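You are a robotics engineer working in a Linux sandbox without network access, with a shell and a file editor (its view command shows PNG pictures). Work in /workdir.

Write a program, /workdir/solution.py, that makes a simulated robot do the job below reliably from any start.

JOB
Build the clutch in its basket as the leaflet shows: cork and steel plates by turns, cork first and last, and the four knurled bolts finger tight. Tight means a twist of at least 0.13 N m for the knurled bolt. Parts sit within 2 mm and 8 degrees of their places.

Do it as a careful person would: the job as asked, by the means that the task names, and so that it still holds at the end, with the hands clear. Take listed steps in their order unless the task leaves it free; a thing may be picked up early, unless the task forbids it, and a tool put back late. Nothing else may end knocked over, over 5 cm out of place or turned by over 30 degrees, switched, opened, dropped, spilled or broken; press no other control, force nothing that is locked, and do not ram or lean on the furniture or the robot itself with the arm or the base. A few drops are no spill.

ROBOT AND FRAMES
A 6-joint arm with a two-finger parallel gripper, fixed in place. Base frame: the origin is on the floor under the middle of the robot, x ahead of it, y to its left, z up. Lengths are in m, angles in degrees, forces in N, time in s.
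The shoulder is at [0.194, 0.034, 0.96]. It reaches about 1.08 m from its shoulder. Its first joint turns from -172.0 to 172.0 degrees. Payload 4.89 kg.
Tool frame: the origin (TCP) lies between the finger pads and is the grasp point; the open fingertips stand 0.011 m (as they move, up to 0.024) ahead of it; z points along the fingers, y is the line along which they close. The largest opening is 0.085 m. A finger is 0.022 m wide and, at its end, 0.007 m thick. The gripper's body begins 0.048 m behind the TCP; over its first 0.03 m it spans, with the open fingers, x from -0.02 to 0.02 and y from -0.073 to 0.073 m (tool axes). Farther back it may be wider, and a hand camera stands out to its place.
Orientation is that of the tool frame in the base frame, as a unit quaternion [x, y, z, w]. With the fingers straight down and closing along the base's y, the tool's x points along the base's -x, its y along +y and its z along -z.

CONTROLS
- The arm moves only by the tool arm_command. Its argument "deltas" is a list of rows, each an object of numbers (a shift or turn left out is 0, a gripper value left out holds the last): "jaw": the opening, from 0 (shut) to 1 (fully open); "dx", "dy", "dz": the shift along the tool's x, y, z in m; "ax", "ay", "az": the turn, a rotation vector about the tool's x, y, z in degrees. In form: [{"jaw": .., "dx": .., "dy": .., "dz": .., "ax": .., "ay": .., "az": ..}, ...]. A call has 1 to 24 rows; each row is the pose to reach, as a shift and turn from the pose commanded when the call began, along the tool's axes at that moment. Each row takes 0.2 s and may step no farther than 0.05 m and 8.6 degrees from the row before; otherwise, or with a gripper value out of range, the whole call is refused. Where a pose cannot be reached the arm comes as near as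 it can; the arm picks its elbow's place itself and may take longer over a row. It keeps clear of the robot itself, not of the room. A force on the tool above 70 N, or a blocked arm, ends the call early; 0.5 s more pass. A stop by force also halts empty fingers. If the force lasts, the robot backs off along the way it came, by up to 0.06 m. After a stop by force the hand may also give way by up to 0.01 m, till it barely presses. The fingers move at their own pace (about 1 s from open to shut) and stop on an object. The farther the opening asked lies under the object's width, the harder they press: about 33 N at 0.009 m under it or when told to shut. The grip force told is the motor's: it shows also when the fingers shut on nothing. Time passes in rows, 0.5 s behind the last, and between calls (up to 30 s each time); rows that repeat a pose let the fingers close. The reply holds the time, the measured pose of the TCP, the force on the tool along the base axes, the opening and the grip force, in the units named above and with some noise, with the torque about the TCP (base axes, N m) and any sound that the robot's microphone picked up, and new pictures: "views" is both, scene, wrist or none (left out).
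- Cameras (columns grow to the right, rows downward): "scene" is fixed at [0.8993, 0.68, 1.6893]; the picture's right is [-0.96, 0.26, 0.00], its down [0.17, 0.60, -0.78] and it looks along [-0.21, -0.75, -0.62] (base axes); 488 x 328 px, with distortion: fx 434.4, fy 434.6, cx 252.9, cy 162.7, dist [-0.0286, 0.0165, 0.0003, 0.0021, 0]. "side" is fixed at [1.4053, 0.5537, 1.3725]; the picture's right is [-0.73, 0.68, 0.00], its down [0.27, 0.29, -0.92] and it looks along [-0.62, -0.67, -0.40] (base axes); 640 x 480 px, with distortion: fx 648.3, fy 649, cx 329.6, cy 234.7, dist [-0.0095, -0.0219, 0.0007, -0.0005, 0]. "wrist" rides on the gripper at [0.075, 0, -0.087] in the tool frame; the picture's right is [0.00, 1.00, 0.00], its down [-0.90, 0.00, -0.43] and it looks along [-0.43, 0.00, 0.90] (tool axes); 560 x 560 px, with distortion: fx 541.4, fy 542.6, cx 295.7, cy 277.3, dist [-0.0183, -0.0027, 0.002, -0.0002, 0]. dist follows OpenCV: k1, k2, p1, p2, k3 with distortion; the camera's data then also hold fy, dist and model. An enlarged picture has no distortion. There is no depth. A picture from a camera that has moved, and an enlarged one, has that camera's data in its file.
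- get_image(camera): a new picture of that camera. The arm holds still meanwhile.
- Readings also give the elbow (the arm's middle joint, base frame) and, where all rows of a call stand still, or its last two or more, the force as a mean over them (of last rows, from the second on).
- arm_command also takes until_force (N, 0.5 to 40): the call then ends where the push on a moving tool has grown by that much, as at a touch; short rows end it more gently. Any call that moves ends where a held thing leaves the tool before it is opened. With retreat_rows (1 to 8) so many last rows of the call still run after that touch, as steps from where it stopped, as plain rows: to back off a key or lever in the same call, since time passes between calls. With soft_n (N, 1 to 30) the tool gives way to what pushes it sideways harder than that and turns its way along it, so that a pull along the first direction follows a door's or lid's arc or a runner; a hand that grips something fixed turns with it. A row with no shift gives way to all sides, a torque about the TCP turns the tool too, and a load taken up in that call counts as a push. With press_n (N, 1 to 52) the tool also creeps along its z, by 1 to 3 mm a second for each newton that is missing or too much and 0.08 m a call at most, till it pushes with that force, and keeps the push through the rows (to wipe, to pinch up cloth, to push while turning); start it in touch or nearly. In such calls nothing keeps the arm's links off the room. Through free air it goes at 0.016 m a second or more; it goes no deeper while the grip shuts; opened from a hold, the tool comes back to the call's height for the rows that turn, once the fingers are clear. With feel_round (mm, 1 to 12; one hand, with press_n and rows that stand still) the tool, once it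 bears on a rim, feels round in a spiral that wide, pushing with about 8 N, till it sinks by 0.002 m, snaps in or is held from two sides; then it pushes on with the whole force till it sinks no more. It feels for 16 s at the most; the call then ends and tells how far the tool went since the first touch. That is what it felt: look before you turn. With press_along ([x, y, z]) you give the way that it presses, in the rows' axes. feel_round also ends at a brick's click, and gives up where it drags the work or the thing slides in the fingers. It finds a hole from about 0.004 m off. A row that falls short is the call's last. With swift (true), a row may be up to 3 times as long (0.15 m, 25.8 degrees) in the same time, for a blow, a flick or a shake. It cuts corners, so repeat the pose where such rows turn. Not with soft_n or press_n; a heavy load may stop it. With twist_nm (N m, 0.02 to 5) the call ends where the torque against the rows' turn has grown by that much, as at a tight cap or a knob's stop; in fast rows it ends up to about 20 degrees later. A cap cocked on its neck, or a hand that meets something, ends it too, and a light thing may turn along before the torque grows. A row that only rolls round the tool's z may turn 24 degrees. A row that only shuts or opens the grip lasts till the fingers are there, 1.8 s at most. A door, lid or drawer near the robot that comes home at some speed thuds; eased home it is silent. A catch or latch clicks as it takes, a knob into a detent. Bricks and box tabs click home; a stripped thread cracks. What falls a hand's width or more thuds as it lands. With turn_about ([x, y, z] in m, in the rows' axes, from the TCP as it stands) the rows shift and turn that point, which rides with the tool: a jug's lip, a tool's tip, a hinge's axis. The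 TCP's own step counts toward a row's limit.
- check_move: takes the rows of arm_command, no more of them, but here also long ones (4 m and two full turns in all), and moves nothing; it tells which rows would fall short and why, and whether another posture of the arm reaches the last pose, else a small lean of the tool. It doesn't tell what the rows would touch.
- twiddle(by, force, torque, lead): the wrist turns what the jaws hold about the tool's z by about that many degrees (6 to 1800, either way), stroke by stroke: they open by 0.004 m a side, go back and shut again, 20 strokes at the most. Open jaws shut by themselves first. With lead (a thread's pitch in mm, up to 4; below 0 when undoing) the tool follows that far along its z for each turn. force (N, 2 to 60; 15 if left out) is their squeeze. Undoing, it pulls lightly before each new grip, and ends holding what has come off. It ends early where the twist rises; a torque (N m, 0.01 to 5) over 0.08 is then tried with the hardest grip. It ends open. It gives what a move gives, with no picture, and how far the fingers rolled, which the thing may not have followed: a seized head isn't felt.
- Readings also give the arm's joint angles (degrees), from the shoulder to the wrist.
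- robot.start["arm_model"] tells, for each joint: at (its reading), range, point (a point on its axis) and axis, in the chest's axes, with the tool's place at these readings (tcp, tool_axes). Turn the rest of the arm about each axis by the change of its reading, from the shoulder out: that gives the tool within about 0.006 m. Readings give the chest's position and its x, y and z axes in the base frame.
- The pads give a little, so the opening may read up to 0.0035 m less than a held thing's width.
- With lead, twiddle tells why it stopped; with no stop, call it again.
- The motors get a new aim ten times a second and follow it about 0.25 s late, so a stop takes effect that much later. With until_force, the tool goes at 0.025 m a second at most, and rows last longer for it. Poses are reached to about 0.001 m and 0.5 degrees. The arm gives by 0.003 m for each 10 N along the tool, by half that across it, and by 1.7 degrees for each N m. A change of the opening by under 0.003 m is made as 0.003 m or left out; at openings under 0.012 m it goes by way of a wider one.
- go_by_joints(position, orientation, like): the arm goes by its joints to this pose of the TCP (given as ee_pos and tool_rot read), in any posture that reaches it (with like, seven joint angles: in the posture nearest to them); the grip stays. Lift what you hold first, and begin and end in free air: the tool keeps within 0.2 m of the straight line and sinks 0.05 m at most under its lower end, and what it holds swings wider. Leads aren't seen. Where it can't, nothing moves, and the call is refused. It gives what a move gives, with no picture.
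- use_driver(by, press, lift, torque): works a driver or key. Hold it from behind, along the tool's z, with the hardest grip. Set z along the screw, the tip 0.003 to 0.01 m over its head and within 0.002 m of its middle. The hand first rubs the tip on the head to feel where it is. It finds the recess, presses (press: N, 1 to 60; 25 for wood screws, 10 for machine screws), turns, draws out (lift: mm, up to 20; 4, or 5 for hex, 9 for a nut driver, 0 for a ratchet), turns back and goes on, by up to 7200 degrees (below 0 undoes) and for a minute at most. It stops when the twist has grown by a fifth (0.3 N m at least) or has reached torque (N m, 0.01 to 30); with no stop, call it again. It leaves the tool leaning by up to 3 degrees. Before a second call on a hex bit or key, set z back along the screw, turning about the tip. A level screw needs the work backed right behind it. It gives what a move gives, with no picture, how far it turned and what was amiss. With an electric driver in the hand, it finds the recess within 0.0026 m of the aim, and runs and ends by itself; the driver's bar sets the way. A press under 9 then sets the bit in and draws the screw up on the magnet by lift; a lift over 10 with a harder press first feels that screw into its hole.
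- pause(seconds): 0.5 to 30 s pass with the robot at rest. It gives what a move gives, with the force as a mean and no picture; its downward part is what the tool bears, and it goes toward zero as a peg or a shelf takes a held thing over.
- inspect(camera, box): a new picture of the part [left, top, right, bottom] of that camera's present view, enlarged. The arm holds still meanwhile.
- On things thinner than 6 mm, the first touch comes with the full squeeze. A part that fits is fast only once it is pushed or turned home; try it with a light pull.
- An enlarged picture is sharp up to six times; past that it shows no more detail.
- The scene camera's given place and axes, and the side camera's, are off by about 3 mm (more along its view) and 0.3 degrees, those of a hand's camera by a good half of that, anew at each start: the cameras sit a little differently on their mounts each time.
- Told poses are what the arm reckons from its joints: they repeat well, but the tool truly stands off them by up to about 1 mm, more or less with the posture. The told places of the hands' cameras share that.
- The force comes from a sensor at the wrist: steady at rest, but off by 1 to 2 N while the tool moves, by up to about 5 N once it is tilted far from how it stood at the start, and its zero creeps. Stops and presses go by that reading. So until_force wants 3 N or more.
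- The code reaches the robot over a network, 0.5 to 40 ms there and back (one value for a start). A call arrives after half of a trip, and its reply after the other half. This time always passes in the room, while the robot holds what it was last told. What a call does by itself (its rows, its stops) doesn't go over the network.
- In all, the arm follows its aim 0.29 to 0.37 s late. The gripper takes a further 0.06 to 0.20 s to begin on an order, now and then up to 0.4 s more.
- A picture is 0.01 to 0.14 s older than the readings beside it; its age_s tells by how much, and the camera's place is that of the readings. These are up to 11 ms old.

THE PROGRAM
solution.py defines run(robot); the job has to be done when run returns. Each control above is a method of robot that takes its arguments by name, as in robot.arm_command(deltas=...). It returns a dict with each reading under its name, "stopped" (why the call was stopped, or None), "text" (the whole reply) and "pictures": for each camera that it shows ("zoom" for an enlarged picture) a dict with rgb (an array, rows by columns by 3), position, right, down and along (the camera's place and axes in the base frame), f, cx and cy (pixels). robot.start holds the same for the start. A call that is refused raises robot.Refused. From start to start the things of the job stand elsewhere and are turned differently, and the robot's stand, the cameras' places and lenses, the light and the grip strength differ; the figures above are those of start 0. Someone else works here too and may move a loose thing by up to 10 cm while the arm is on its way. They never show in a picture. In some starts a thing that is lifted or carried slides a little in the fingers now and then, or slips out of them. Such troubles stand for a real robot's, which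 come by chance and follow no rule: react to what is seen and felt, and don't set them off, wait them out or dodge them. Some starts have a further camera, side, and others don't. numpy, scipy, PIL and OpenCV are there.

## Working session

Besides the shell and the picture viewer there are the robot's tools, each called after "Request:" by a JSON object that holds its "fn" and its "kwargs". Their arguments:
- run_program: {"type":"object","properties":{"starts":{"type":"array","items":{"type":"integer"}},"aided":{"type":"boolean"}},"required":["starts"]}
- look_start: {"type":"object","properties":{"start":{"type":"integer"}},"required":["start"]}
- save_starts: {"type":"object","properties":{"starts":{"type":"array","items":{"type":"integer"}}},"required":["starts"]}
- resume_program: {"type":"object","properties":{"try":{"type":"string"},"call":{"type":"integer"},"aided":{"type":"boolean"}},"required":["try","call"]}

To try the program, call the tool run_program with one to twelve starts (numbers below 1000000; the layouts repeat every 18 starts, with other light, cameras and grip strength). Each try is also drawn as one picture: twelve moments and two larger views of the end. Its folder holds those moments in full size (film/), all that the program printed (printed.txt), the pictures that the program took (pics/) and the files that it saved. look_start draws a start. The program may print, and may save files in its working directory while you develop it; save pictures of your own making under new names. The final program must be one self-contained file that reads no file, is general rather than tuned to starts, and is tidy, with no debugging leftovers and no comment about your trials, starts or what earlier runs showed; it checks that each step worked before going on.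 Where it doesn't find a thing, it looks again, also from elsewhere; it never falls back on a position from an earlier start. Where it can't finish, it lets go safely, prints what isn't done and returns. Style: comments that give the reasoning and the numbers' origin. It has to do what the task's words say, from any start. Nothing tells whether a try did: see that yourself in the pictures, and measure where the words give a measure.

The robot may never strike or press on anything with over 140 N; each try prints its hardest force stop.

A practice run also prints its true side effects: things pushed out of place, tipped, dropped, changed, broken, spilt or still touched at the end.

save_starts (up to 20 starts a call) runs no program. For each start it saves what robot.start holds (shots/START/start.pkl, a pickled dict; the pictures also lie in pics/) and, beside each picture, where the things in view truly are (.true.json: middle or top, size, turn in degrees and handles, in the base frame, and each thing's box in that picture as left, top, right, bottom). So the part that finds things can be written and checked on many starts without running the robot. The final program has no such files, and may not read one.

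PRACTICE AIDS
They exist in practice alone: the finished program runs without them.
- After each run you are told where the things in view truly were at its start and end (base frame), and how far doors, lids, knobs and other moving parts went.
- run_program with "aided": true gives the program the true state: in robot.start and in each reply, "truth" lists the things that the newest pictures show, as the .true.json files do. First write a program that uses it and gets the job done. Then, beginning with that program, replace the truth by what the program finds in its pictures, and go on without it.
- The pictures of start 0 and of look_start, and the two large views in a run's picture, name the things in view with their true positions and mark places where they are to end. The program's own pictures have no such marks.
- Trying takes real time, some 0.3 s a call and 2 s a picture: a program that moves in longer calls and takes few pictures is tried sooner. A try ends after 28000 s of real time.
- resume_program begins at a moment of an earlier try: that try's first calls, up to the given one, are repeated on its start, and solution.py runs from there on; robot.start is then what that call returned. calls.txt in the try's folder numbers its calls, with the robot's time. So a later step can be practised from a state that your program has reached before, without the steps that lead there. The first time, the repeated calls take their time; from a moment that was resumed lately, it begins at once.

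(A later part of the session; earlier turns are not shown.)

View /workdir/pics/all_scene_a.png

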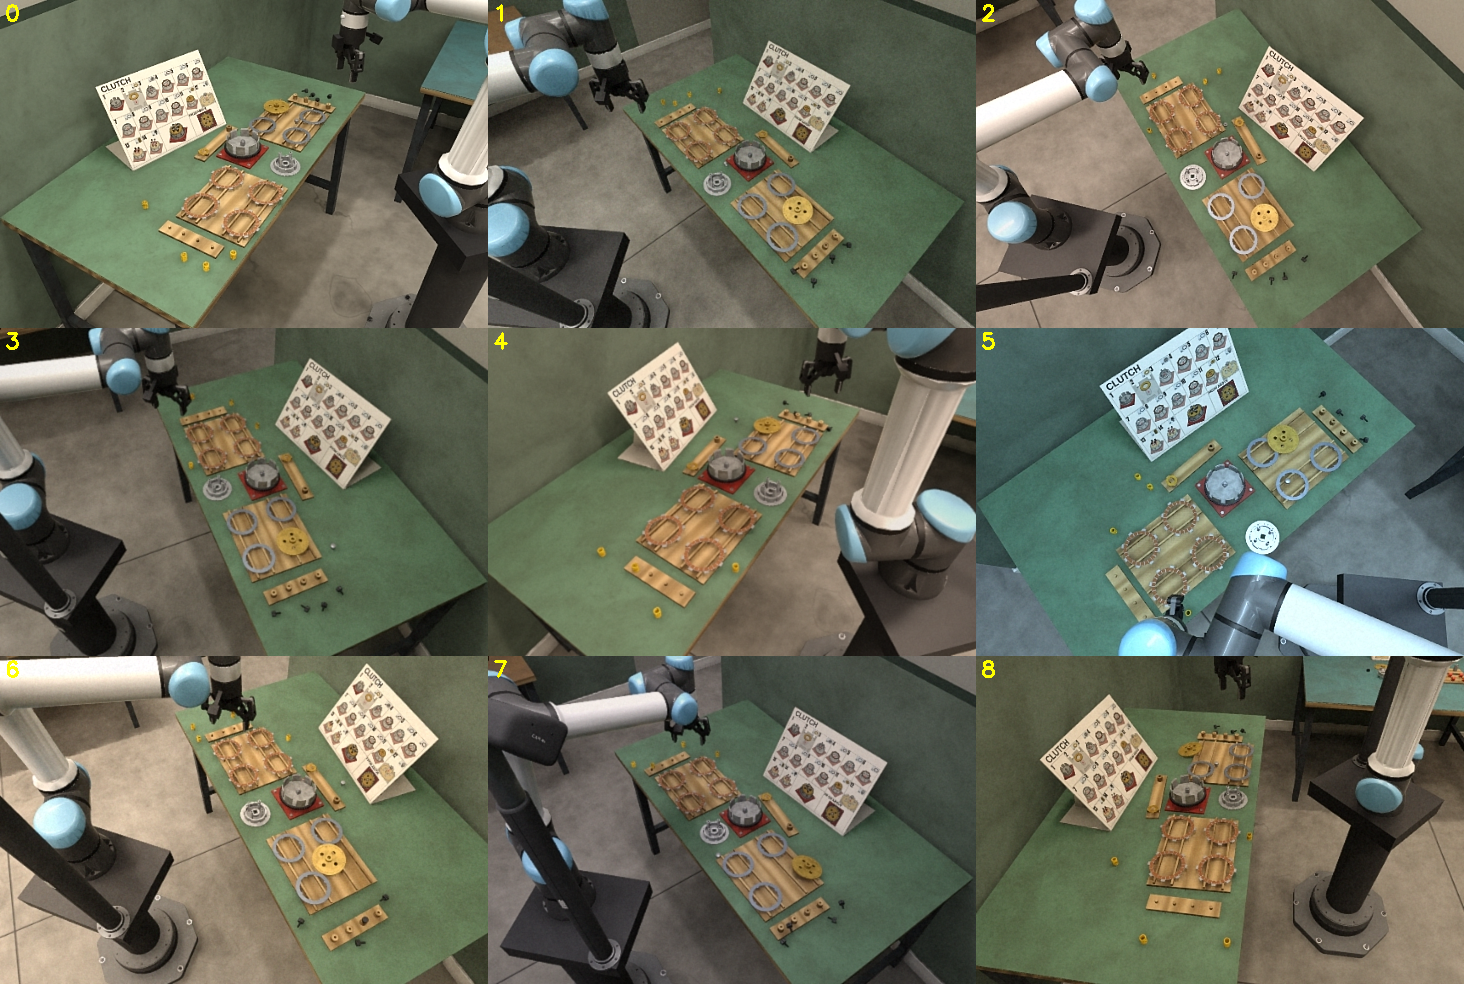

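View /workdir/pics/all_scene_b.png

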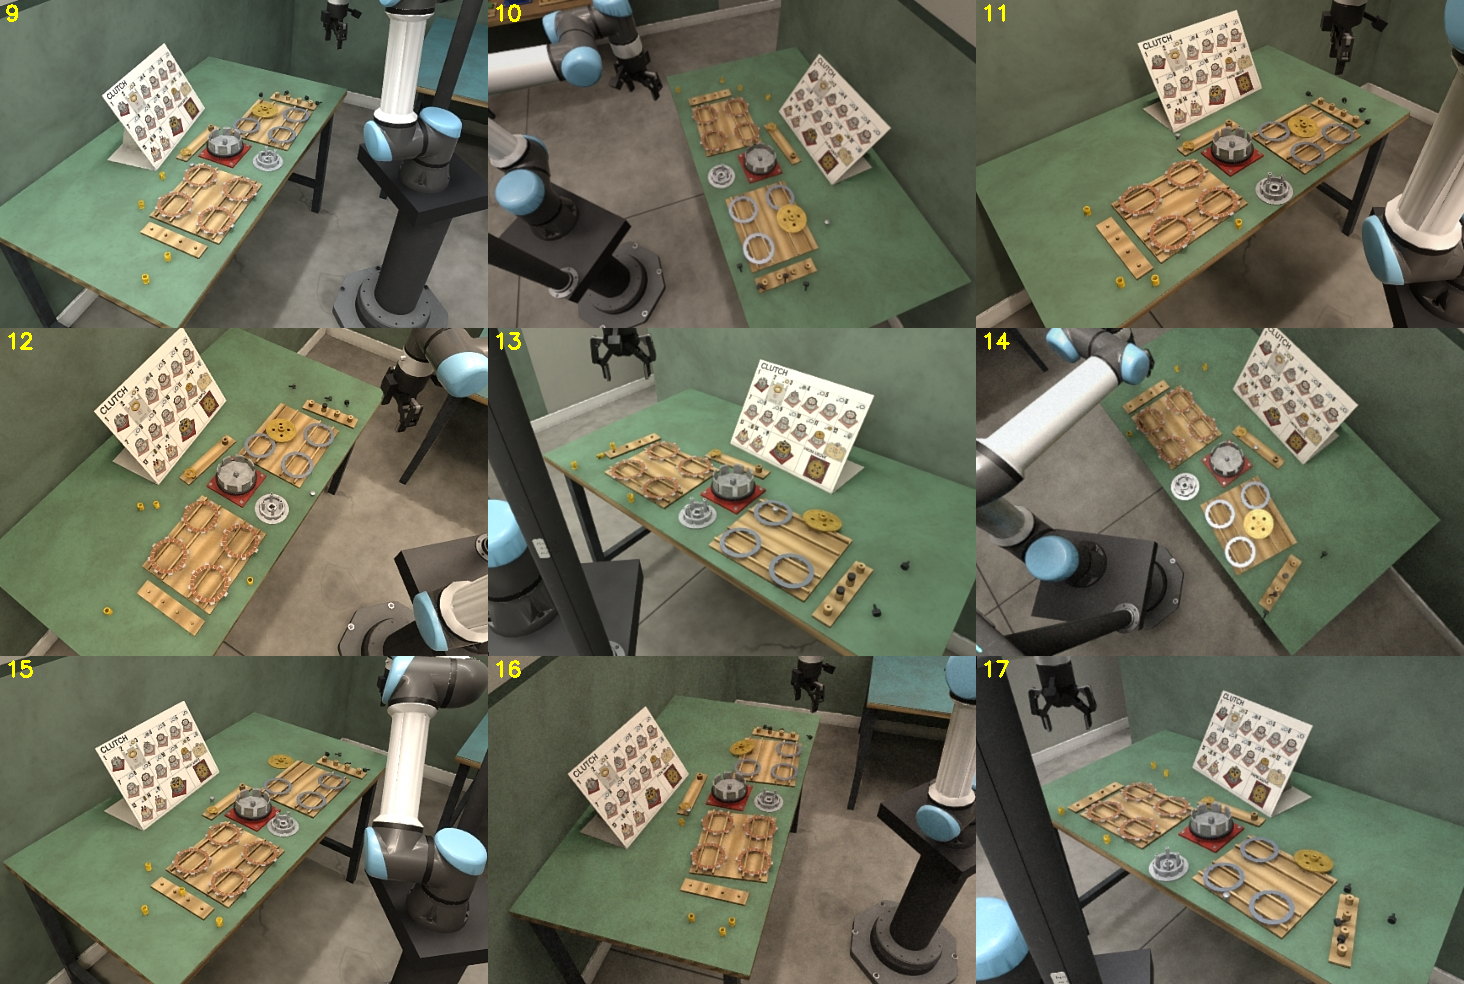

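```bash
cd /workdir; python3 -c "
import json, glob
for s in range(18):
    th={}
    for f in glob.glob(f'shots/{s}/pics/*.true.json'):
        for t in json.load(open(f))['things']:
            th[(t['name'],tuple(t['centre']))]=t
    print('---',s)
    names={}
    for k in sorted(th):
        t=th[k]
        names.setdefault(t['name'],[]).append('(%.3f %.3f z%.3f y%d t%d)'%(*t['centre'][:2],t['foot_top_z'][0],t['yaw'],t['tilt']))
    for n,v in names.items(): print('  ',n[-12:],' '.join(v))
" | head -170
```

```text
--- 0
   clutch hub (0.475 -0.412 z0.740 y167 t0)
   lutch spring (0.740 -0.073 z0.740 y120 t0) (0.819 -0.053 z0.740 y-172 t0) (0.872 -0.100 z0.740 y-84 t0) (0.959 -0.333 z0.740 y38 t0)
   cork plate (0.585 -0.283 z0.758 y-135 t0) (0.687 -0.385 z0.758 y-135 t0) (0.691 -0.177 z0.758 y-135 t0) (0.793 -0.279 z0.758 y-135 t0)
   knurled bolt (0.136 -0.811 z0.740 y-135 t90)
   essure plate (0.394 -0.767 z0.758 y-157 t0)
   steel plate (0.278 -0.660 z0.758 y-135 t0) (0.384 -0.554 z0.758 y-135 t0) (0.486 -0.655 z0.758 y-135 t0)
   hrust button (0.351 -0.644 z0.748 y-61 t0)
   hrust washer (0.736 -0.545 z0.758 y-135 t0)
--- 1
   clutch hub (0.409 -0.481 z0.740 y107 t0)
   lutch spring (0.847 -0.219 z0.740 y-169 t0) (0.852 -0.160 z0.740 y134 t0) (0.918 -0.276 z0.740 y165 t0) (0.959 -0.420 z0.740 y-154 t0)
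   cork plate (0.554 -0.384 z0.758 y-135 t0) (0.656 -0.486 z0.758 y-135 t0) (0.660 -0.278 z0.758 y-135 t0) (0.762 -0.380 z0.758 y-135 t0)
   knurled bolt (0.104 -0.764 z0.740 y119 t97)
   essure plate (0.309 -0.776 z0.746 y31 t10)
   steel plate (0.207 -0.723 z0.758 y-136 t0) (0.314 -0.618 z0.758 y-136 t0) (0.415 -0.721 z0.758 y-136 t0)
   hrust button (0.502 -0.503 z0.733 y-18 t69)
   hrust washer (0.669 -0.646 z0.758 y-138 t0)
--- 2
   clutch hub (0.377 -0.446 z0.740 y-76 t0)
   lutch spring (0.533 -0.215 z0.740 y-129 t0) (0.799 -0.150 z0.740 y-88 t0) (0.818 -0.387 z0.740 y107 t0) (0.886 -0.436 z0.740 y-49 t0)
   cork plate (0.518 -0.348 z0.758 y-135 t0) (0.620 -0.450 z0.758 y-135 t0) (0.624 -0.242 z0.758 y-135 t0) (0.726 -0.344 z0.758 y-135 t0)
   knurled bolt (0.052 -0.686 z0.740 y173 t90)
   essure plate (0.278 -0.755 z0.745 y109 t11)
   steel plate (0.181 -0.695 z0.758 y-133 t0) (0.284 -0.585 z0.758 y-133 t0) (0.389 -0.684 z0.758 y-133 t0)
   hrust button (0.632 -0.523 z0.740 y128 t180)
   hrust washer (0.649 -0.580 z0.758 y-140 t0)
--- 3
   clutch hub (0.502 -0.389 z0.740 y-129 t0)
   lutch spring (0.564 -0.252 z0.740 y179 t0) (0.863 -0.405 z0.740 y117 t0) (0.937 -0.069 z0.740 y-8 t0) (0.961 -0.247 z0.740 y-121 t0)
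   cork plate (0.624 -0.313 z0.758 y-135 t0) (0.726 -0.415 z0.758 y-135 t0) (0.730 -0.207 z0.758 y-135 t0) (0.832 -0.309 z0.758 y-135 t0)
   knurled bolt (0.134 -0.747 z0.740 y-59 t90)
   essure plate (0.380 -0.715 z0.758 y70 t0)
   steel plate (0.282 -0.635 z0.758 y-137 t0) (0.392 -0.533 z0.758 y-137 t0) (0.490 -0.638 z0.758 y-137 t0)
   hrust button (0.413 -0.843 z0.740 y-134 t0)
   hrust washer (0.729 -0.577 z0.758 y-139 t0)
--- 4
   clutch hub (0.441 0.234 z0.740 y-38 t0)
   lutch spring (0.113 0.603 z0.740 y-1 t0) (0.192 0.400 z0.740 y-178 t0) (0.243 0.650 z0.748 y-171 t0) (0.318 0.740 z0.740 y-11 t0)
   cork plate (0.246 0.473 z0.758 y-47 t0) (0.349 0.363 z0.758 y-47 t0) (0.352 0.571 z0.758 y-47 t0) (0.454 0.461 z0.758 y-47 t0)
   knurled bolt (0.730 -0.093 z0.736 y-149 t90)
   essure plate (0.786 0.146 z0.758 y26 t0)
   steel plate (0.579 0.125 z0.758 y-42 t0) (0.675 0.232 z0.758 y-42 t0) (0.691 0.024 z0.758 y-42 t0)
   hrust button (0.863 0.253 z0.740 y-108 t0)
   hrust washer (0.611 0.459 z0.758 y-39 t0)
--- 5
   clutch hub (0.396 -0.309 z0.740 y-101 t0)
   lutch spring (0.596 -0.068 z0.740 y-125 t0) (0.766 -0.435 z0.740 y37 t0) (0.811 -0.466 z0.740 y112 t0) (0.856 -0.283 z0.740 y-80 t0)
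   cork plate (0.554 -0.243 z0.758 y-135 t0) (0.655 -0.344 z0.758 y-135 t0) (0.660 -0.136 z0.758 y-135 t0) (0.762 -0.238 z0.758 y-135 t0)
   knurled bolt (0.079 -0.668 z0.740 y-6 t90)
   essure plate (0.351 -0.638 z0.758 y133 t1)
   steel plate (0.207 -0.589 z0.758 y-135 t0) (0.313 -0.483 z0.758 y-135 t0) (0.415 -0.585 z0.758 y-135 t0)
   hrust button (0.330 -0.492 z0.748 y78 t0)
   hrust washer (0.699 -0.461 z0.758 y-132 t0)
--- 6
   clutch hub (0.414 -0.407 z0.740 y35 t0)
   lutch spring (0.683 -0.071 z0.740 y-134 t0) (0.742 -0.018 z0.740 y119 t0) (0.807 -0.414 z0.740 y-81 t0) (0.866 -0.150 z0.740 y20 t0)
   cork plate (0.554 -0.313 z0.758 y-135 t0) (0.656 -0.415 z0.758 y-135 t0) (0.660 -0.207 z0.758 y-135 t0) (0.762 -0.309 z0.758 y-135 t0)
   knurled bolt (0.093 -0.649 z0.740 y168 t90)
   essure plate (0.315 -0.683 z0.745 y112 t9)
   steel plate (0.207 -0.660 z0.758 y-135 t0) (0.313 -0.554 z0.758 y-135 t0) (0.415 -0.655 z0.758 y-135 t0)
   hrust button (0.641 -0.668 z0.740 y-59 t0)
   hrust washer (0.672 -0.542 z0.758 y-135 t0)
--- 7
   clutch hub (0.436 -0.360 z0.740 y-69 t0)
   lutch spring (0.728 -0.033 z0.748 y-74 t0) (0.730 0.053 z0.740 y54 t0) (0.858 -0.279 z0.740 y-68 t0) (0.895 -0.118 z0.740 y-30 t0)
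   cork plate (0.554 -0.242 z0.758 y-135 t0) (0.656 -0.344 z0.758 y-135 t0) (0.660 -0.136 z0.758 y-135 t0) (0.762 -0.238 z0.758 y-135 t0)
   knurled bolt (0.058 -0.656 z0.738 y-37 t90)
   essure plate (0.337 -0.700 z0.734 y-15 t17)
   steel plate (0.198 -0.578 z0.758 y-135 t0) (0.304 -0.472 z0.758 y-135 t0) (0.406 -0.573 z0.758 y-135 t0)
   hrust button (0.331 -0.398 z0.740 y148 t0)
   hrust washer (0.634 -0.523 z0.758 y-143 t0)
--- 8
   clutch hub (0.402 -0.355 z0.740 y-127 t0)
   lutch spring (0.476 -0.176 z0.740 y-136 t0) (0.744 0.059 z0.740 y-85 t0) (0.859 -0.346 z0.740 y-173 t0) (0.905 -0.074 z0.740 y-43 t0)
   cork plate (0.534 -0.242 z0.758 y-133 t0) (0.637 -0.134 z0.758 y-133 t0) (0.639 -0.342 z0.758 y-133 t0) (0.742 -0.233 z0.758 y-133 t0)
   knurled bolt (0.082 -0.685 z0.740 y94 t90)
   essure plate (0.355 -0.710 z0.738 y-124 t11)
   steel plate (0.195 -0.563 z0.758 y-135 t0) (0.301 -0.456 z0.758 y-135 t0) (0.403 -0.558 z0.758 y-135 t0)
   hrust button (0.336 -0.546 z0.748 y31 t0)
   hrust washer (0.660 -0.472 z0.758 y-127 t0)
--- 9
   clutch hub (0.472 -0.286 z0.740 y39 t0)
   lutch spring (0.833 -0.305 z0.740 y-94 t0) (0.868 0.037 z0.740 y-157 t0) (0.914 -0.187 z0.740 y-37 t0) (0.934 0.092 z0.740 y-5 t0)
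   cork plate (0.609 -0.160 z0.758 y-134 t0) (0.713 -0.260 z0.758 y-134 t0) (0.714 -0.052 z0.758 y-134 t0) (0.817 -0.152 z0.758 y-134 t0)
   knurled bolt (0.148 -0.576 z0.746 y94 t90)
   essure plate (0.382 -0.581 z0.758 y53 t0)
   steel plate (0.276 -0.514 z0.758 y-132 t0) (0.377 -0.403 z0.758 y-132 t0) (0.483 -0.500 z0.758 y-132 t0)
   hrust button (0.729 -0.329 z0.740 y3 t0)
   hrust washer (0.736 -0.404 z0.758 y-135 t0)
--- 10
   clutch hub (0.482 -0.414 z0.740 y55 t0)
   lutch spring (0.817 -0.009 z0.740 y-114 t0) (0.953 -0.416 z0.740 y-164 t0) (0.955 -0.273 z0.740 y-168 t0) (0.968 -0.168 z0.740 y176 t0)
   cork plate (0.619 -0.309 z0.758 y-137 t0) (0.717 -0.414 z0.758 y-137 t0) (0.729 -0.207 z0.758 y-137 t0) (0.827 -0.312 z0.758 y-137 t0)
   knurled bolt (0.195 -0.631 z0.740 y-138 t90)
   essure plate (0.424 -0.722 z0.757 y176 t1)
   steel plate (0.278 -0.660 z0.758 y-135 t0) (0.384 -0.554 z0.758 y-135 t0) (0.486 -0.655 z0.758 y-135 t0)
   hrust button (0.466 -0.841 z0.740 y46 t0)
   hrust washer (0.788 -0.501 z0.758 y-128 t0)
--- 11
   clutch hub (0.401 -0.310 z0.740 y-99 t0)
   lutch spring (0.495 -0.178 z0.740 y55 t0) (0.673 -0.007 z0.740 y-19 t0) (0.750 0.004 z0.740 y83 t0) (0.894 -0.194 z0.740 y138 t0)
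   cork plate (0.554 -0.243 z0.758 y-135 t0) (0.655 -0.344 z0.758 y-135 t0) (0.660 -0.136 z0.758 y-135 t0) (0.762 -0.238 z0.758 y-135 t0)
   knurled bolt (0.066 -0.656 z0.737 y141 t90)
   essure plate (0.297 -0.595 z0.748 y144 t9)
   steel plate (0.188 -0.564 z0.758 y-136 t0) (0.296 -0.460 z0.758 y-136 t0) (0.396 -0.564 z0.758 y-136 t0)
   hrust button (0.708 -0.525 z0.740 y-15 t0)
   hrust washer (0.665 -0.474 z0.758 y-135 t0)
--- 12
   clutch hub (0.474 -0.442 z0.740 y37 t0)
   lutch spring (0.585 -0.229 z0.740 y-9 t0) (0.821 -0.521 z0.740 y141 t0) (0.869 -0.524 z0.740 y90 t0) (0.971 -0.222 z0.740 y81 t0)
   cork plate (0.589 -0.349 z0.758 y-135 t0) (0.691 -0.450 z0.758 y-135 t0) (0.695 -0.243 z0.758 y-135 t0) (0.797 -0.344 z0.758 y-135 t0)
   knurled bolt (0.106 -0.809 z0.740 y74 t90)
   essure plate (0.376 -0.726 z0.758 y-146 t1)
   steel plate (0.253 -0.682 z0.758 y-135 t0) (0.359 -0.576 z0.758 y-135 t0) (0.461 -0.677 z0.758 y-135 t0)
   hrust button (0.338 -0.464 z0.740 y150 t0)
   hrust washer (0.705 -0.613 z0.758 y-141 t0)
--- 13
   clutch hub (0.363 -0.348 z0.740 y75 t0)
   lutch spring (0.450 -0.158 z0.740 y-178 t0) (0.643 0.045 z0.740 y-41 t0) (0.698 -0.028 z0.738 y34 t90) (0.736 -0.066 z0.748 y-150 t0)
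   cork plate (0.483 -0.242 z0.758 y-135 t0) (0.585 -0.344 z0.758 y-135 t0) (0.589 -0.136 z0.758 y-135 t0) (0.691 -0.238 z0.758 y-135 t0)
   knurled bolt (0.008 -0.721 z0.740 y-7 t90)
   essure plate (0.297 -0.682 z0.739 y-49 t12)
   steel plate (0.128 -0.561 z0.758 y-134 t0) (0.232 -0.454 z0.758 y-134 t0) (0.336 -0.554 z0.758 y-134 t0)
   hrust button (0.343 -0.562 z0.748 y63 t0)
   hrust washer (0.659 -0.415 z0.758 y-130 t0)
--- 14
   clutch hub (0.381 -0.279 z0.740 y-53 t0)
   lutch spring (0.562 -0.032 z0.740 y66 t0) (0.804 0.035 z0.740 y-144 t0) (0.879 -0.164 z0.740 y-175 t0) (0.901 -0.278 z0.740 y67 t0)
   cork plate (0.518 -0.207 z0.758 y-135 t0) (0.620 -0.309 z0.758 y-135 t0) (0.624 -0.101 z0.758 y-135 t0) (0.726 -0.203 z0.758 y-135 t0)
   knurled bolt (-0.025 -0.611 z0.740 y164 t90)
   essure plate (0.271 -0.559 z0.744 y91 t9)
   steel plate (0.167 -0.507 z0.758 y-145 t0) (0.290 -0.421 z0.758 y-145 t0) (0.373 -0.538 z0.758 y-145 t0)
   hrust button (0.561 -0.524 z0.748 y116 t0)
   hrust washer (0.620 -0.461 z0.758 y-124 t0)
--- 15
   clutch hub (0.367 -0.443 z0.740 y-3 t0)
   lutch spring (0.611 -0.074 z0.740 y78 t0) (0.704 -0.185 z0.748 y-161 t0) (0.802 -0.304 z0.740 y104 t0) (0.805 -0.141 z0.740 y-31 t0)
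   cork plate (0.465 -0.310 z0.758 y-135 t0) (0.567 -0.412 z0.758 y-135 t0) (0.571 -0.204 z0.758 y-135 t0) (0.673 -0.305 z0.758 y-135 t0)
   knurled bolt (-0.026 -0.728 z0.740 y-176 t90)
   essure plate (0.294 -0.847 z0.740 y-2 t0)
   steel plate (0.137 -0.657 z0.758 y-135 t0) (0.244 -0.551 z0.758 y-135 t0) (0.345 -0.653 z0.758 y-135 t0)
   hrust button (0.590 -0.616 z0.740 y-173 t0)
   hrust washer (0.595 -0.545 z0.758 y-135 t0)
--- 16
   clutch hub (0.458 -0.460 z0.740 y-132 t0)
   lutch spring (0.777 -0.511 z0.740 y155 t0) (0.815 -0.082 z0.740 y-118 t0) (0.852 -0.069 z0.740 y-147 t0) (0.907 -0.150 z0.740 y136 t0)
   cork plate (0.559 -0.353 z0.758 y-129 t0) (0.653 -0.235 z0.758 y-129 t0) (0.672 -0.442 z0.758 y-129 t0) (0.765 -0.325 z0.758 y-129 t0)
   knurled bolt (0.090 -0.722 z0.740 y-80 t90)
   essure plate (0.383 -0.788 z0.735 y-157 t15)
   steel plate (0.225 -0.677 z0.758 y-130 t0) (0.322 -0.563 z0.758 y-130 t0) (0.432 -0.656 z0.758 y-130 t0)
   hrust button (0.735 -0.542 z0.748 y81 t0)
   hrust washer (0.734 -0.574 z0.758 y-133 t0)
--- 17
   clutch hub (0.459 -0.255 z0.740 y-46 t0)
   lutch spring (0.593 -0.084 z0.740 y-26 t0) (0.762 0.073 z0.740 y-38 t0) (0.958 -0.260 z0.740 y139 t0) (1.026 -0.214 z0.740 y-173 t0)
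   cork plate (0.624 -0.172 z0.758 y-135 t0) (0.726 -0.274 z0.758 y-135 t0) (0.730 -0.066 z0.758 y-135 t0) (0.832 -0.167 z0.758 y-135 t0)
   knurled bolt (0.154 -0.609 z0.746 y-131 t90)
   essure plate (0.418 -0.638 z0.736 y78 t12)
   steel plate (0.270 -0.488 z0.758 y-140 t0) (0.386 -0.392 z0.758 y-140 t0) (0.477 -0.503 z0.758 y-140 t0)
   hrust button (0.316 -0.389 z0.748 y97 t0)
   hrust washer (0.747 -0.392 z0.758 y-131 t0)
```

Request:
{"fn": "look_start", "kwargs": {"start": 13}}

```text
clock: 0.0
ee_pos: [0.48, -0.2041, 1.1066]
tool_rot: [-0.001, 1.0, 0.0, -0.001]
contact_force: [0.0, 0.0, 0.0]
wrist_torque: [0.0, 0.0, 0.0]
gripper_width: 0.0851
grasp_force: 0.1
joint angles: [-42.5, -5.7, 0.0, 100.7, 94.9, 90.1, -42.6]
elbow: [0.0331, 0.034, 1.383]
chest position: [-0.0002, -0.0, 0.9599]
chest axes: [[1.0, 0.0002, 0.0], [-0.0002, 1.0, 0.0], [0.0, 0.0, 1.0]]
pictures: runs/002_start13/pics/000_scene.png, runs/002_start13/pics/000_wrist.png, runs/002_start13/pics/000_side.png
```

View /workdir/runs/002_start13/pics/000_scene.png

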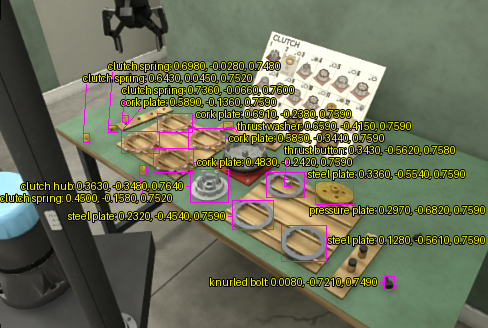

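View /workdir/runs/002_start13/pics/000_side.png

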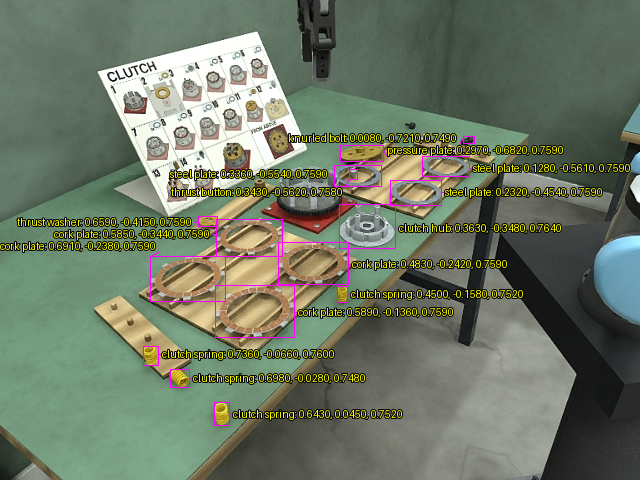

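```bash
mkdir -p /workdir/dev; cd /workdir; cat > dev/base.py <<'EOF'
import numpy as np, cv2, pickle
from scipy.spatial.transform import Rotation as Rot

def down(yaw):
    """tool with fingers down, tool x pointing at azimuth yaw (deg)"""
    c,s=np.cos(np.radians(yaw)),np.sin(np.radians(yaw))
    return np.array([[c,s,0],[s,-c,0],[0,0,-1.]])

class Arm:
    def __init__(s, robot):
        s.r=robot; s.last=robot.start; s.sync(); s.n=0
    def sync(s):
        s.p=np.array(s.last['ee_pos'],float); s.R=Rot.from_quat(s.last['tool_rot']).as_matrix()
    def move(s,p=None,R=None,jaw=None,step=0.045,astep=8.0,hold=0,**kw):
        p=s.p if p is None else np.array(p,float); R=s.R if R is None else R
        while True:
            d=s.R.T@(p-s.p); rv=Rot.from_matrix(s.R.T@R).as_rotvec(degrees=True)
            n=max(1,int(np.ceil(max(np.linalg.norm(d)/step,np.linalg.norm(rv)/astep))))
            m=min(n,24-hold)
            rows=[]
            for i in list(range(1,m+1))+[m]*hold:
                t=i/n
                row=dict(zip(['dx','dy','dz','ax','ay','az'],map(float,np.r_[d*t,rv*t])))
                if jaw is not None: row['jaw']=jaw
                rows.append(row)
            s.last=s.r.arm_command(deltas=rows,**kw)
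            if s.last['stopped']:
                print('STOP',s.last['stopped']); s.sync(); return s.last
            t=m/n
            s.p=s.p+s.R@(d*t); s.R=s.R@Rot.from_rotvec(rv*t,degrees=True).as_matrix()
            if m==n: return s.last
    def save(s,name,pic):
        pickle.dump(dict(pic=pic,ee=s.last['ee_pos'],rot=s.last['tool_rot'],truth=s.last.get('truth')),open(name+'.pkl','wb'))
        cv2.imwrite(name+'.png',pic['rgb'][:,:,::-1])
    def snap(s,name,cam='wrist'):
        s.last=s.r.get_image(camera=cam); pic=s.last['pictures'][cam]; s.save(name,pic); return pic
    def zoom(s,name,box,cam='wrist'):
        s.last=s.r.inspect(camera=cam,box=[int(b) for b in box]); pic=s.last['pictures']['zoom']; s.save(name,pic); return pic

CAM_P=np.array([0.075,0,-0.087]); CAM_A=np.array([-0.43,0,0.903])
def look_pose(target,dist,az,elev):
    """camera looks at target from dist; az: azimuth that the view runs along; elev: deg below horizon"""
    a,e=np.radians(az),np.radians(elev)
    along=np.array([np.cos(a)*np.cos(e),np.sin(a)*np.cos(e),-np.sin(e)])
    right=np.array([np.sin(a),-np.cos(a),0]); dn=np.cross(along,right)
    Ct=np.array([[0,1,0],[-0.903,0,-0.43],[-0.43,0,0.903]]).T
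    R=Rot.from_matrix(np.array([right,dn,along]).T@Ct.T).as_matrix()
    return np.array(target)-along*dist-R@CAM_P,R
EOF
cat dev/base.py > solution.py; cat >> solution.py <<'EOF'

def run(robot):
    a=Arm(robot)
    print(robot.start.keys()); print(robot.start.get('truth'))
    a.zoom('side_leaf',[90,25,310,220],'side')
    a.zoom('scene_leaf',[255,25,390,165],'scene')
    print(a.last['text'])
    a.zoom('scene_leaf1',[260,28,330,95],'scene')
    a.zoom('scene_leaf2',[318,45,388,115],'scene')
    a.zoom('scene_leaf3',[240,80,310,150],'scene')
    a.zoom('scene_leaf4',[295,95,370,168],'scene')
    a.zoom('side_basket',[260,150,400,260],'side')
EOF
```

```text
(no output)
```

Request:
{"fn": "run_program", "kwargs": {"starts": [13], "aided": true}}

```text
start 13: the program crashed; ended at 0 s after 1 calls; force stops 0; side effects: none; picture: runs/003_start13/film.png
truly, at the start (base frame, m): thrust washer middle [0.659, -0.415, 0.759], turned -130.0 degrees; clutch hub middle [0.363, -0.348, 0.764], turned 75.0 degrees; pressure plate middle [0.297, -0.682, 0.759], turned -49.0 degrees; cork plate middle [0.589, -0.136, 0.759], turned -135.0 degrees; steel plate middle [0.232, -0.454, 0.759], turned -134.0 degrees; cork plate middle [0.483, -0.242, 0.759], turned -135.0 degrees; steel plate middle [0.128, -0.561, 0.759], turned -134.0 degrees; cork plate middle [0.691, -0.238, 0.759], turned -135.0 degrees; steel plate middle [0.336, -0.554, 0.759], turned -134.0 degrees; cork plate middle [0.585, -0.344, 0.759], turned -135.0 degrees; thrust button middle [0.343, -0.562, 0.758], turned 63.0 degrees; clutch spring middle [0.45, -0.158, 0.752], turned -178.0 degrees; clutch spring middle [0.736, -0.066, 0.76], turned -150.0 degrees; clutch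 spring middle [0.643, 0.045, 0.752], turned -41.0 degrees; clutch spring middle [0.698, -0.028, 0.748], turned 34.0 degrees; knurled bolt middle [0.008, -0.721, 0.749], turned -7.0 degrees
truly, at the end (base frame, m): thrust washer middle [0.659, -0.415, 0.759], turned -130.0 degrees; clutch hub middle [0.363, -0.348, 0.764], turned 75.0 degrees; pressure plate middle [0.297, -0.682, 0.759], turned -49.0 degrees; cork plate middle [0.589, -0.136, 0.759], turned -135.0 degrees; steel plate middle [0.232, -0.454, 0.759], turned -134.0 degrees; cork plate middle [0.483, -0.242, 0.759], turned -135.0 degrees; steel plate middle [0.128, -0.561, 0.759], turned -134.0 degrees; cork plate middle [0.691, -0.238, 0.759], turned -135.0 degrees; steel plate middle [0.336, -0.554, 0.759], turned -134.0 degrees; cork plate middle [0.585, -0.344, 0.759], turned -135.0 degrees; thrust button middle [0.343, -0.562, 0.758], turned 63.0 degrees; clutch spring middle [0.45, -0.158, 0.752], turned -178.0 degrees; clutch spring middle [0.736, -0.066, 0.76], turned -150.0 degrees; clutch spring middle [0.643, 0.045, 0.752], turned -41.0 degrees; clutch spring middle [0.698, -0.028, 0.748], turned 34.0 degrees; knurled bolt middle [0.008, -0.721, 0.749], turned -7.0 degrees
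758, 0.76]}, {'name': 'cork plate', 'centre': [0.483, -0.242, 0.759], 'size': [0.118, 0.118, 0.003], 'yaw': -135.0, 'tilt': 0, 'foot_top_z': [0.758, 0.761]}, {'name': 'steel plate', 'centre': [0.128, -0.561, 0.759], 'size': [0.105, 0.105, 0.002], 'yaw': -134.0, 'tilt': 0, 'foot_top_z': [0.758, 0.76]}, {'name': 'cork plate', 'centre': [0.691, -0.238, 0.759], 'size': [0.118, 0.118, 0.003], 'yaw': -135.0, 'tilt': 0, 'foot_top_z': [0.758, 0.761]}, {'name': 'steel plate', 'centre': [0.336, -0.554, 0.759], 'size': [0.105, 0.105, 0.002], 'yaw': -134.0, 'tilt': 0, 'foot_top_z': [0.758, 0.76]}, {'name': 'cork plate', 'centre': [0.585, -0.344, 0.759], 'size': [0.118, 0.118, 0.003], 'yaw': -135.0, 'tilt': 0, 'foot_top_z': [0.758, 0.761]}, {'name': 'thrust button', 'centre': [0.343, -0.562, 0.758], 'size': [0.017, 0.017, 0.02], 'yaw': 63.0, 'tilt': 0, 'foot_top_z': [0.748, 0.768]}, {'name': 'clutch spring', 'centre': [0.45, -0.158, 0.752], 'size': [0.016, 0.016, 0.024], 'yaw': -178.0, 'tilt': 0, 'foot_top_z': [0.74, 0.764]}, {'name': 'clutch spring', 'centre': [0.736, -0.066, 0.76], 'size': [0.016, 0.016, 0.024], 'yaw': -150.0, 'tilt': 0, 'foot_top_z': [0.748, 0.772]}, {'name': 'clutch spring', 'centre': [0.643, 0.045, 0.752], 'size': [0.016, 0.016, 0.024], 'yaw': -41.0, 'tilt': 0, 'foot_top_z': [0.74, 0.764]}, {'name': 'clutch spring', 'centre': [0.698, -0.028, 0.748], 'size': [0.016, 0.016, 0.024], 'yaw': 34.0, 'tilt': 90, 'foot_top_z': [0.738, 0.758]}, {'name': 'knurled bolt', 'centre': [0.008, -0.721, 0.749], 'size': [0.018, 0.018, 0.027], 'yaw': -7.0, 'tilt': 90, 'foot_top_z': [0.74, 0.758]}]
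Traceback (most recent call last):
  File "solution.py", line 53, in run
    a.zoom('side_leaf',[90,25,310,220],'side')
    ~~~~~~^^^^^^^^^^^^^^^^^^^^^^^^^^^^^^^^^^^^
  File "solution.py", line 38, in zoom
    s.last=s.r.inspect(camera=cam,box=[int(b) for b in box]); pic=s.last['pictures']['zoom']; s.save(name,pic); return pic
                                                                                              ~~~~~~^^^^^^^^^^
  File "solution.py", line 33, in save
    pickle.dump(dict(pic=pic,ee=s.last['ee_pos'],rot=s.last['tool_rot'],truth=s.last.get('truth')),open(name+'.pkl','wb'))
                                ~~~~~~^^^^^^^^^^
KeyError: 'ee_pos'
```

```bash
cd /workdir; python3 - <<'EOF'
import pickle, numpy as np
d=pickle.load(open('shots/13/start.pkl','rb'))['pictures']
def ray(p,u,v):
    r=p['along']+p['right']*(u-p['cx'])/p['f']+p['down']*(v-p['cy'])/p['f']; return p['position'],r/np.linalg.norm(r)
def tri(*rs):
    A=sum(np.eye(3)-np.outer(r,r) for o,r in rs); b=sum((np.eye(3)-np.outer(r,r))@o for o,r in rs); return np.linalg.solve(A,b)
print(tri(ray(d['scene'],271,31),ray(d['side'],97,62)))
print(tri(ray(d['scene'],385,65),ray(d['side'],255,32)))
print(tri(ray(d['scene'],347,163),ray(d['side'],310,153)))
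print(tri(ray(d['scene'],243,124),ray(d['side'],166,212)))
print(tri(ray(d['scene'],247,152),ray(d['side'],313,185)))
EOF
sed -i "s/ee=s.last\['ee_pos'\],rot=s.last\['tool_rot'\]/ee=s.state['ee_pos'],rot=s.state['tool_rot']/; s/s.r=robot; s.last=robot.start;/s.r=robot; s.last=s.state=robot.start;/; s/s.last=s.r.arm_command(deltas=rows,\*\*kw)/s.last=s.state=s.r.arm_command(deltas=rows,**kw)/" dev/base.py
```

```text
[ 0.82336733 -0.57974048  1.01726934]
[ 0.51683535 -0.8530677   1.00933038]
[ 0.41182057 -0.74932367  0.74528557]
[ 0.72928845 -0.47988413  0.73315097]
[ 0.44414026 -0.46165594  0.79530813]
```

```bash
cd /workdir; cat dev/base.py > solution.py; cat >> solution.py <<'EOF'

def run(robot):
    a=Arm(robot)
    p,R=look_pose([0.62,-0.665,0.86],0.45,-48,35)
    print(p)
    a.move(p,R,hold=2)
    print(a.last['text'])
    a.snap('leaf')
    for i,(x,y) in enumerate([(x,y) for y in (60,190,300) for x in (30,200,370)]):
        a.zoom('leaf%d'%i,[x,y,x+185,y+150])
EOF
```

```text
(no output)
```

Request:
{"fn": "run_program", "kwargs": {"starts": [13]}}

```text
start 13: the program ran to its end; ended at 5 s after 11 calls; force stops 0; side effects: none; picture: runs/004_start13/film.png
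truly, at the start (base frame, m): thrust washer middle [0.659, -0.415, 0.759], turned -130.0 degrees; clutch hub middle [0.363, -0.348, 0.764], turned 75.0 degrees; pressure plate middle [0.297, -0.682, 0.759], turned -49.0 degrees; cork plate middle [0.589, -0.136, 0.759], turned -135.0 degrees; steel plate middle [0.232, -0.454, 0.759], turned -134.0 degrees; cork plate middle [0.483, -0.242, 0.759], turned -135.0 degrees; steel plate middle [0.128, -0.561, 0.759], turned -134.0 degrees; cork plate middle [0.691, -0.238, 0.759], turned -135.0 degrees; steel plate middle [0.336, -0.554, 0.759], turned -134.0 degrees; cork plate middle [0.585, -0.344, 0.759], turned -135.0 degrees; thrust button middle [0.343, -0.562, 0.758], turned 63.0 degrees; clutch spring middle [0.45, -0.158, 0.752], turned -178.0 degrees; clutch spring middle [0.736, -0.066, 0.76], turned -150.0 degrees; clutch spring middle [0.643, 0.045, 0.752], turned -41.0 degrees; clutch spring middle [0.698, -0.028, 0.748], turned 34.0 degrees; knurled bolt middle [0.008, -0.721, 0.749], turned -7.0 degrees
truly, at the end (base frame, m): thrust washer middle [0.659, -0.415, 0.759], turned -130.0 degrees; clutch hub middle [0.363, -0.348, 0.764], turned 75.0 degrees; pressure plate middle [0.297, -0.682, 0.759], turned -49.0 degrees; cork plate middle [0.589, -0.136, 0.759], turned -135.0 degrees; steel plate middle [0.232, -0.454, 0.759], turned -134.0 degrees; cork plate middle [0.483, -0.242, 0.759], turned -135.0 degrees; steel plate middle [0.128, -0.561, 0.759], turned -134.0 degrees; cork plate middle [0.691, -0.238, 0.759], turned -135.0 degrees; steel plate middle [0.336, -0.554, 0.759], turned -134.0 degrees; cork plate middle [0.585, -0.344, 0.759], turned -135.0 degrees; thrust button middle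 [0.343, -0.562, 0.758], turned 63.0 degrees; clutch spring middle [0.45, -0.158, 0.752], turned -178.0 degrees; clutch spring middle [0.736, -0.066, 0.76], turned -150.0 degrees; clutch spring middle [0.643, 0.045, 0.752], turned -41.0 degrees; clutch spring middle [0.698, -0.028, 0.748], turned 34.0 degrees; knurled bolt middle [0.008, -0.721, 0.749], turned -7.0 degrees
[ 0.42244142 -0.44558897  1.02973188]
clock: 4.1
ee_pos: [0.4275, -0.4252, 1.036]
tool_rot: [0.666, -0.412, 0.568, 0.253]
contact_force: [-1.1, -0.2, 3.1]
wrist_torque: [0.3, 0.19, 0.19]
gripper_width: 0.0851
grasp_force: 0.1
joint angles: [-68.5, 19.4, 0.0, 140.3, 236.3, 77.4, -175.2]
elbow: [0.118, -0.129, 1.3611]
out of reach, approached as far as the arm can: row 17 (row 17: joint 6 at its end (1 is at the shoulder); short by 0.008 m and 4.0 degrees)
joints allow a turn about the tool's z of: [350.0, 0.0]
chest position: [-0.0002, -0.0, 0.9599]
chest axes: [[1.0, -0.0001, 0.0], [0.0001, 1.0, 0.0], [0.0, 0.0, 1.0]]
```

View /workdir/runs/004_start13/leaf.png

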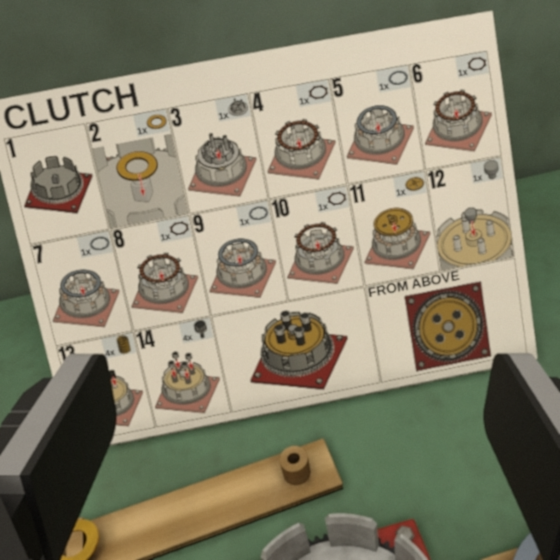

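```bash
cd /workdir; ls runs/004_start13 runs/004_start13/pics; cat runs/004_start13/calls.txt; file runs/004_start13/*.png
```

```text
runs/004_start13:
calls.txt
film
film.png
leaf.pkl
leaf.png
leaf0.pkl
leaf0.png
leaf1.pkl
leaf1.png
leaf2.pkl
leaf2.png
leaf3.pkl
leaf3.png
leaf4.pkl
leaf4.png
leaf5.pkl
leaf5.png
leaf6.pkl
leaf6.png
leaf7.pkl
leaf7.png
leaf8.pkl
leaf8.png
pics
printed.txt
solution.py

runs/004_start13/pics:
000_scene.json
000_scene.png
000_side.json
000_side.png
000_wrist.json
000_wrist.png
002_wrist.json
002_wrist.png
003_zoom.json
003_zoom.png
004_zoom.json
004_zoom.png
005_zoom.json
005_zoom.png
006_zoom.json
006_zoom.png
007_zoom.json
007_zoom.png
008_zoom.json
008_zoom.png
009_zoom.json
009_zoom.png
010_zoom.json
010_zoom.png
011_zoom.json
011_zoom.png
1 4.1 s arm_command
2 4.2 s get_image
3 4.2 s inspect
4 4.3 s inspect
5 4.3 s inspect
6 4.4 s inspect
7 4.4 s inspect
8 4.5 s inspect
9 4.5 s inspect
10 4.6 s inspect
11 4.7 s inspectbash: file: command not found
```

```bash
cd /workdir/runs/004_start13; python3 -c "
import cv2,numpy as np
ims=[cv2.imread('leaf%d.png'%i) for i in range(9)]
print([i.shape for i in ims])
cv2.imwrite('/workdir/pics/leaf_a.png',np.vstack([np.hstack([cv2.resize(i,(600,486)) for i in ims[k:k+3]]) for k in (0,3,6)]))
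"
```

```text
[(560, 560, 3), (560, 560, 3), (560, 560, 3), (560, 560, 3), (560, 560, 3), (560, 560, 3), (560, 560, 3), (560, 560, 3), (560, 560, 3)]
```

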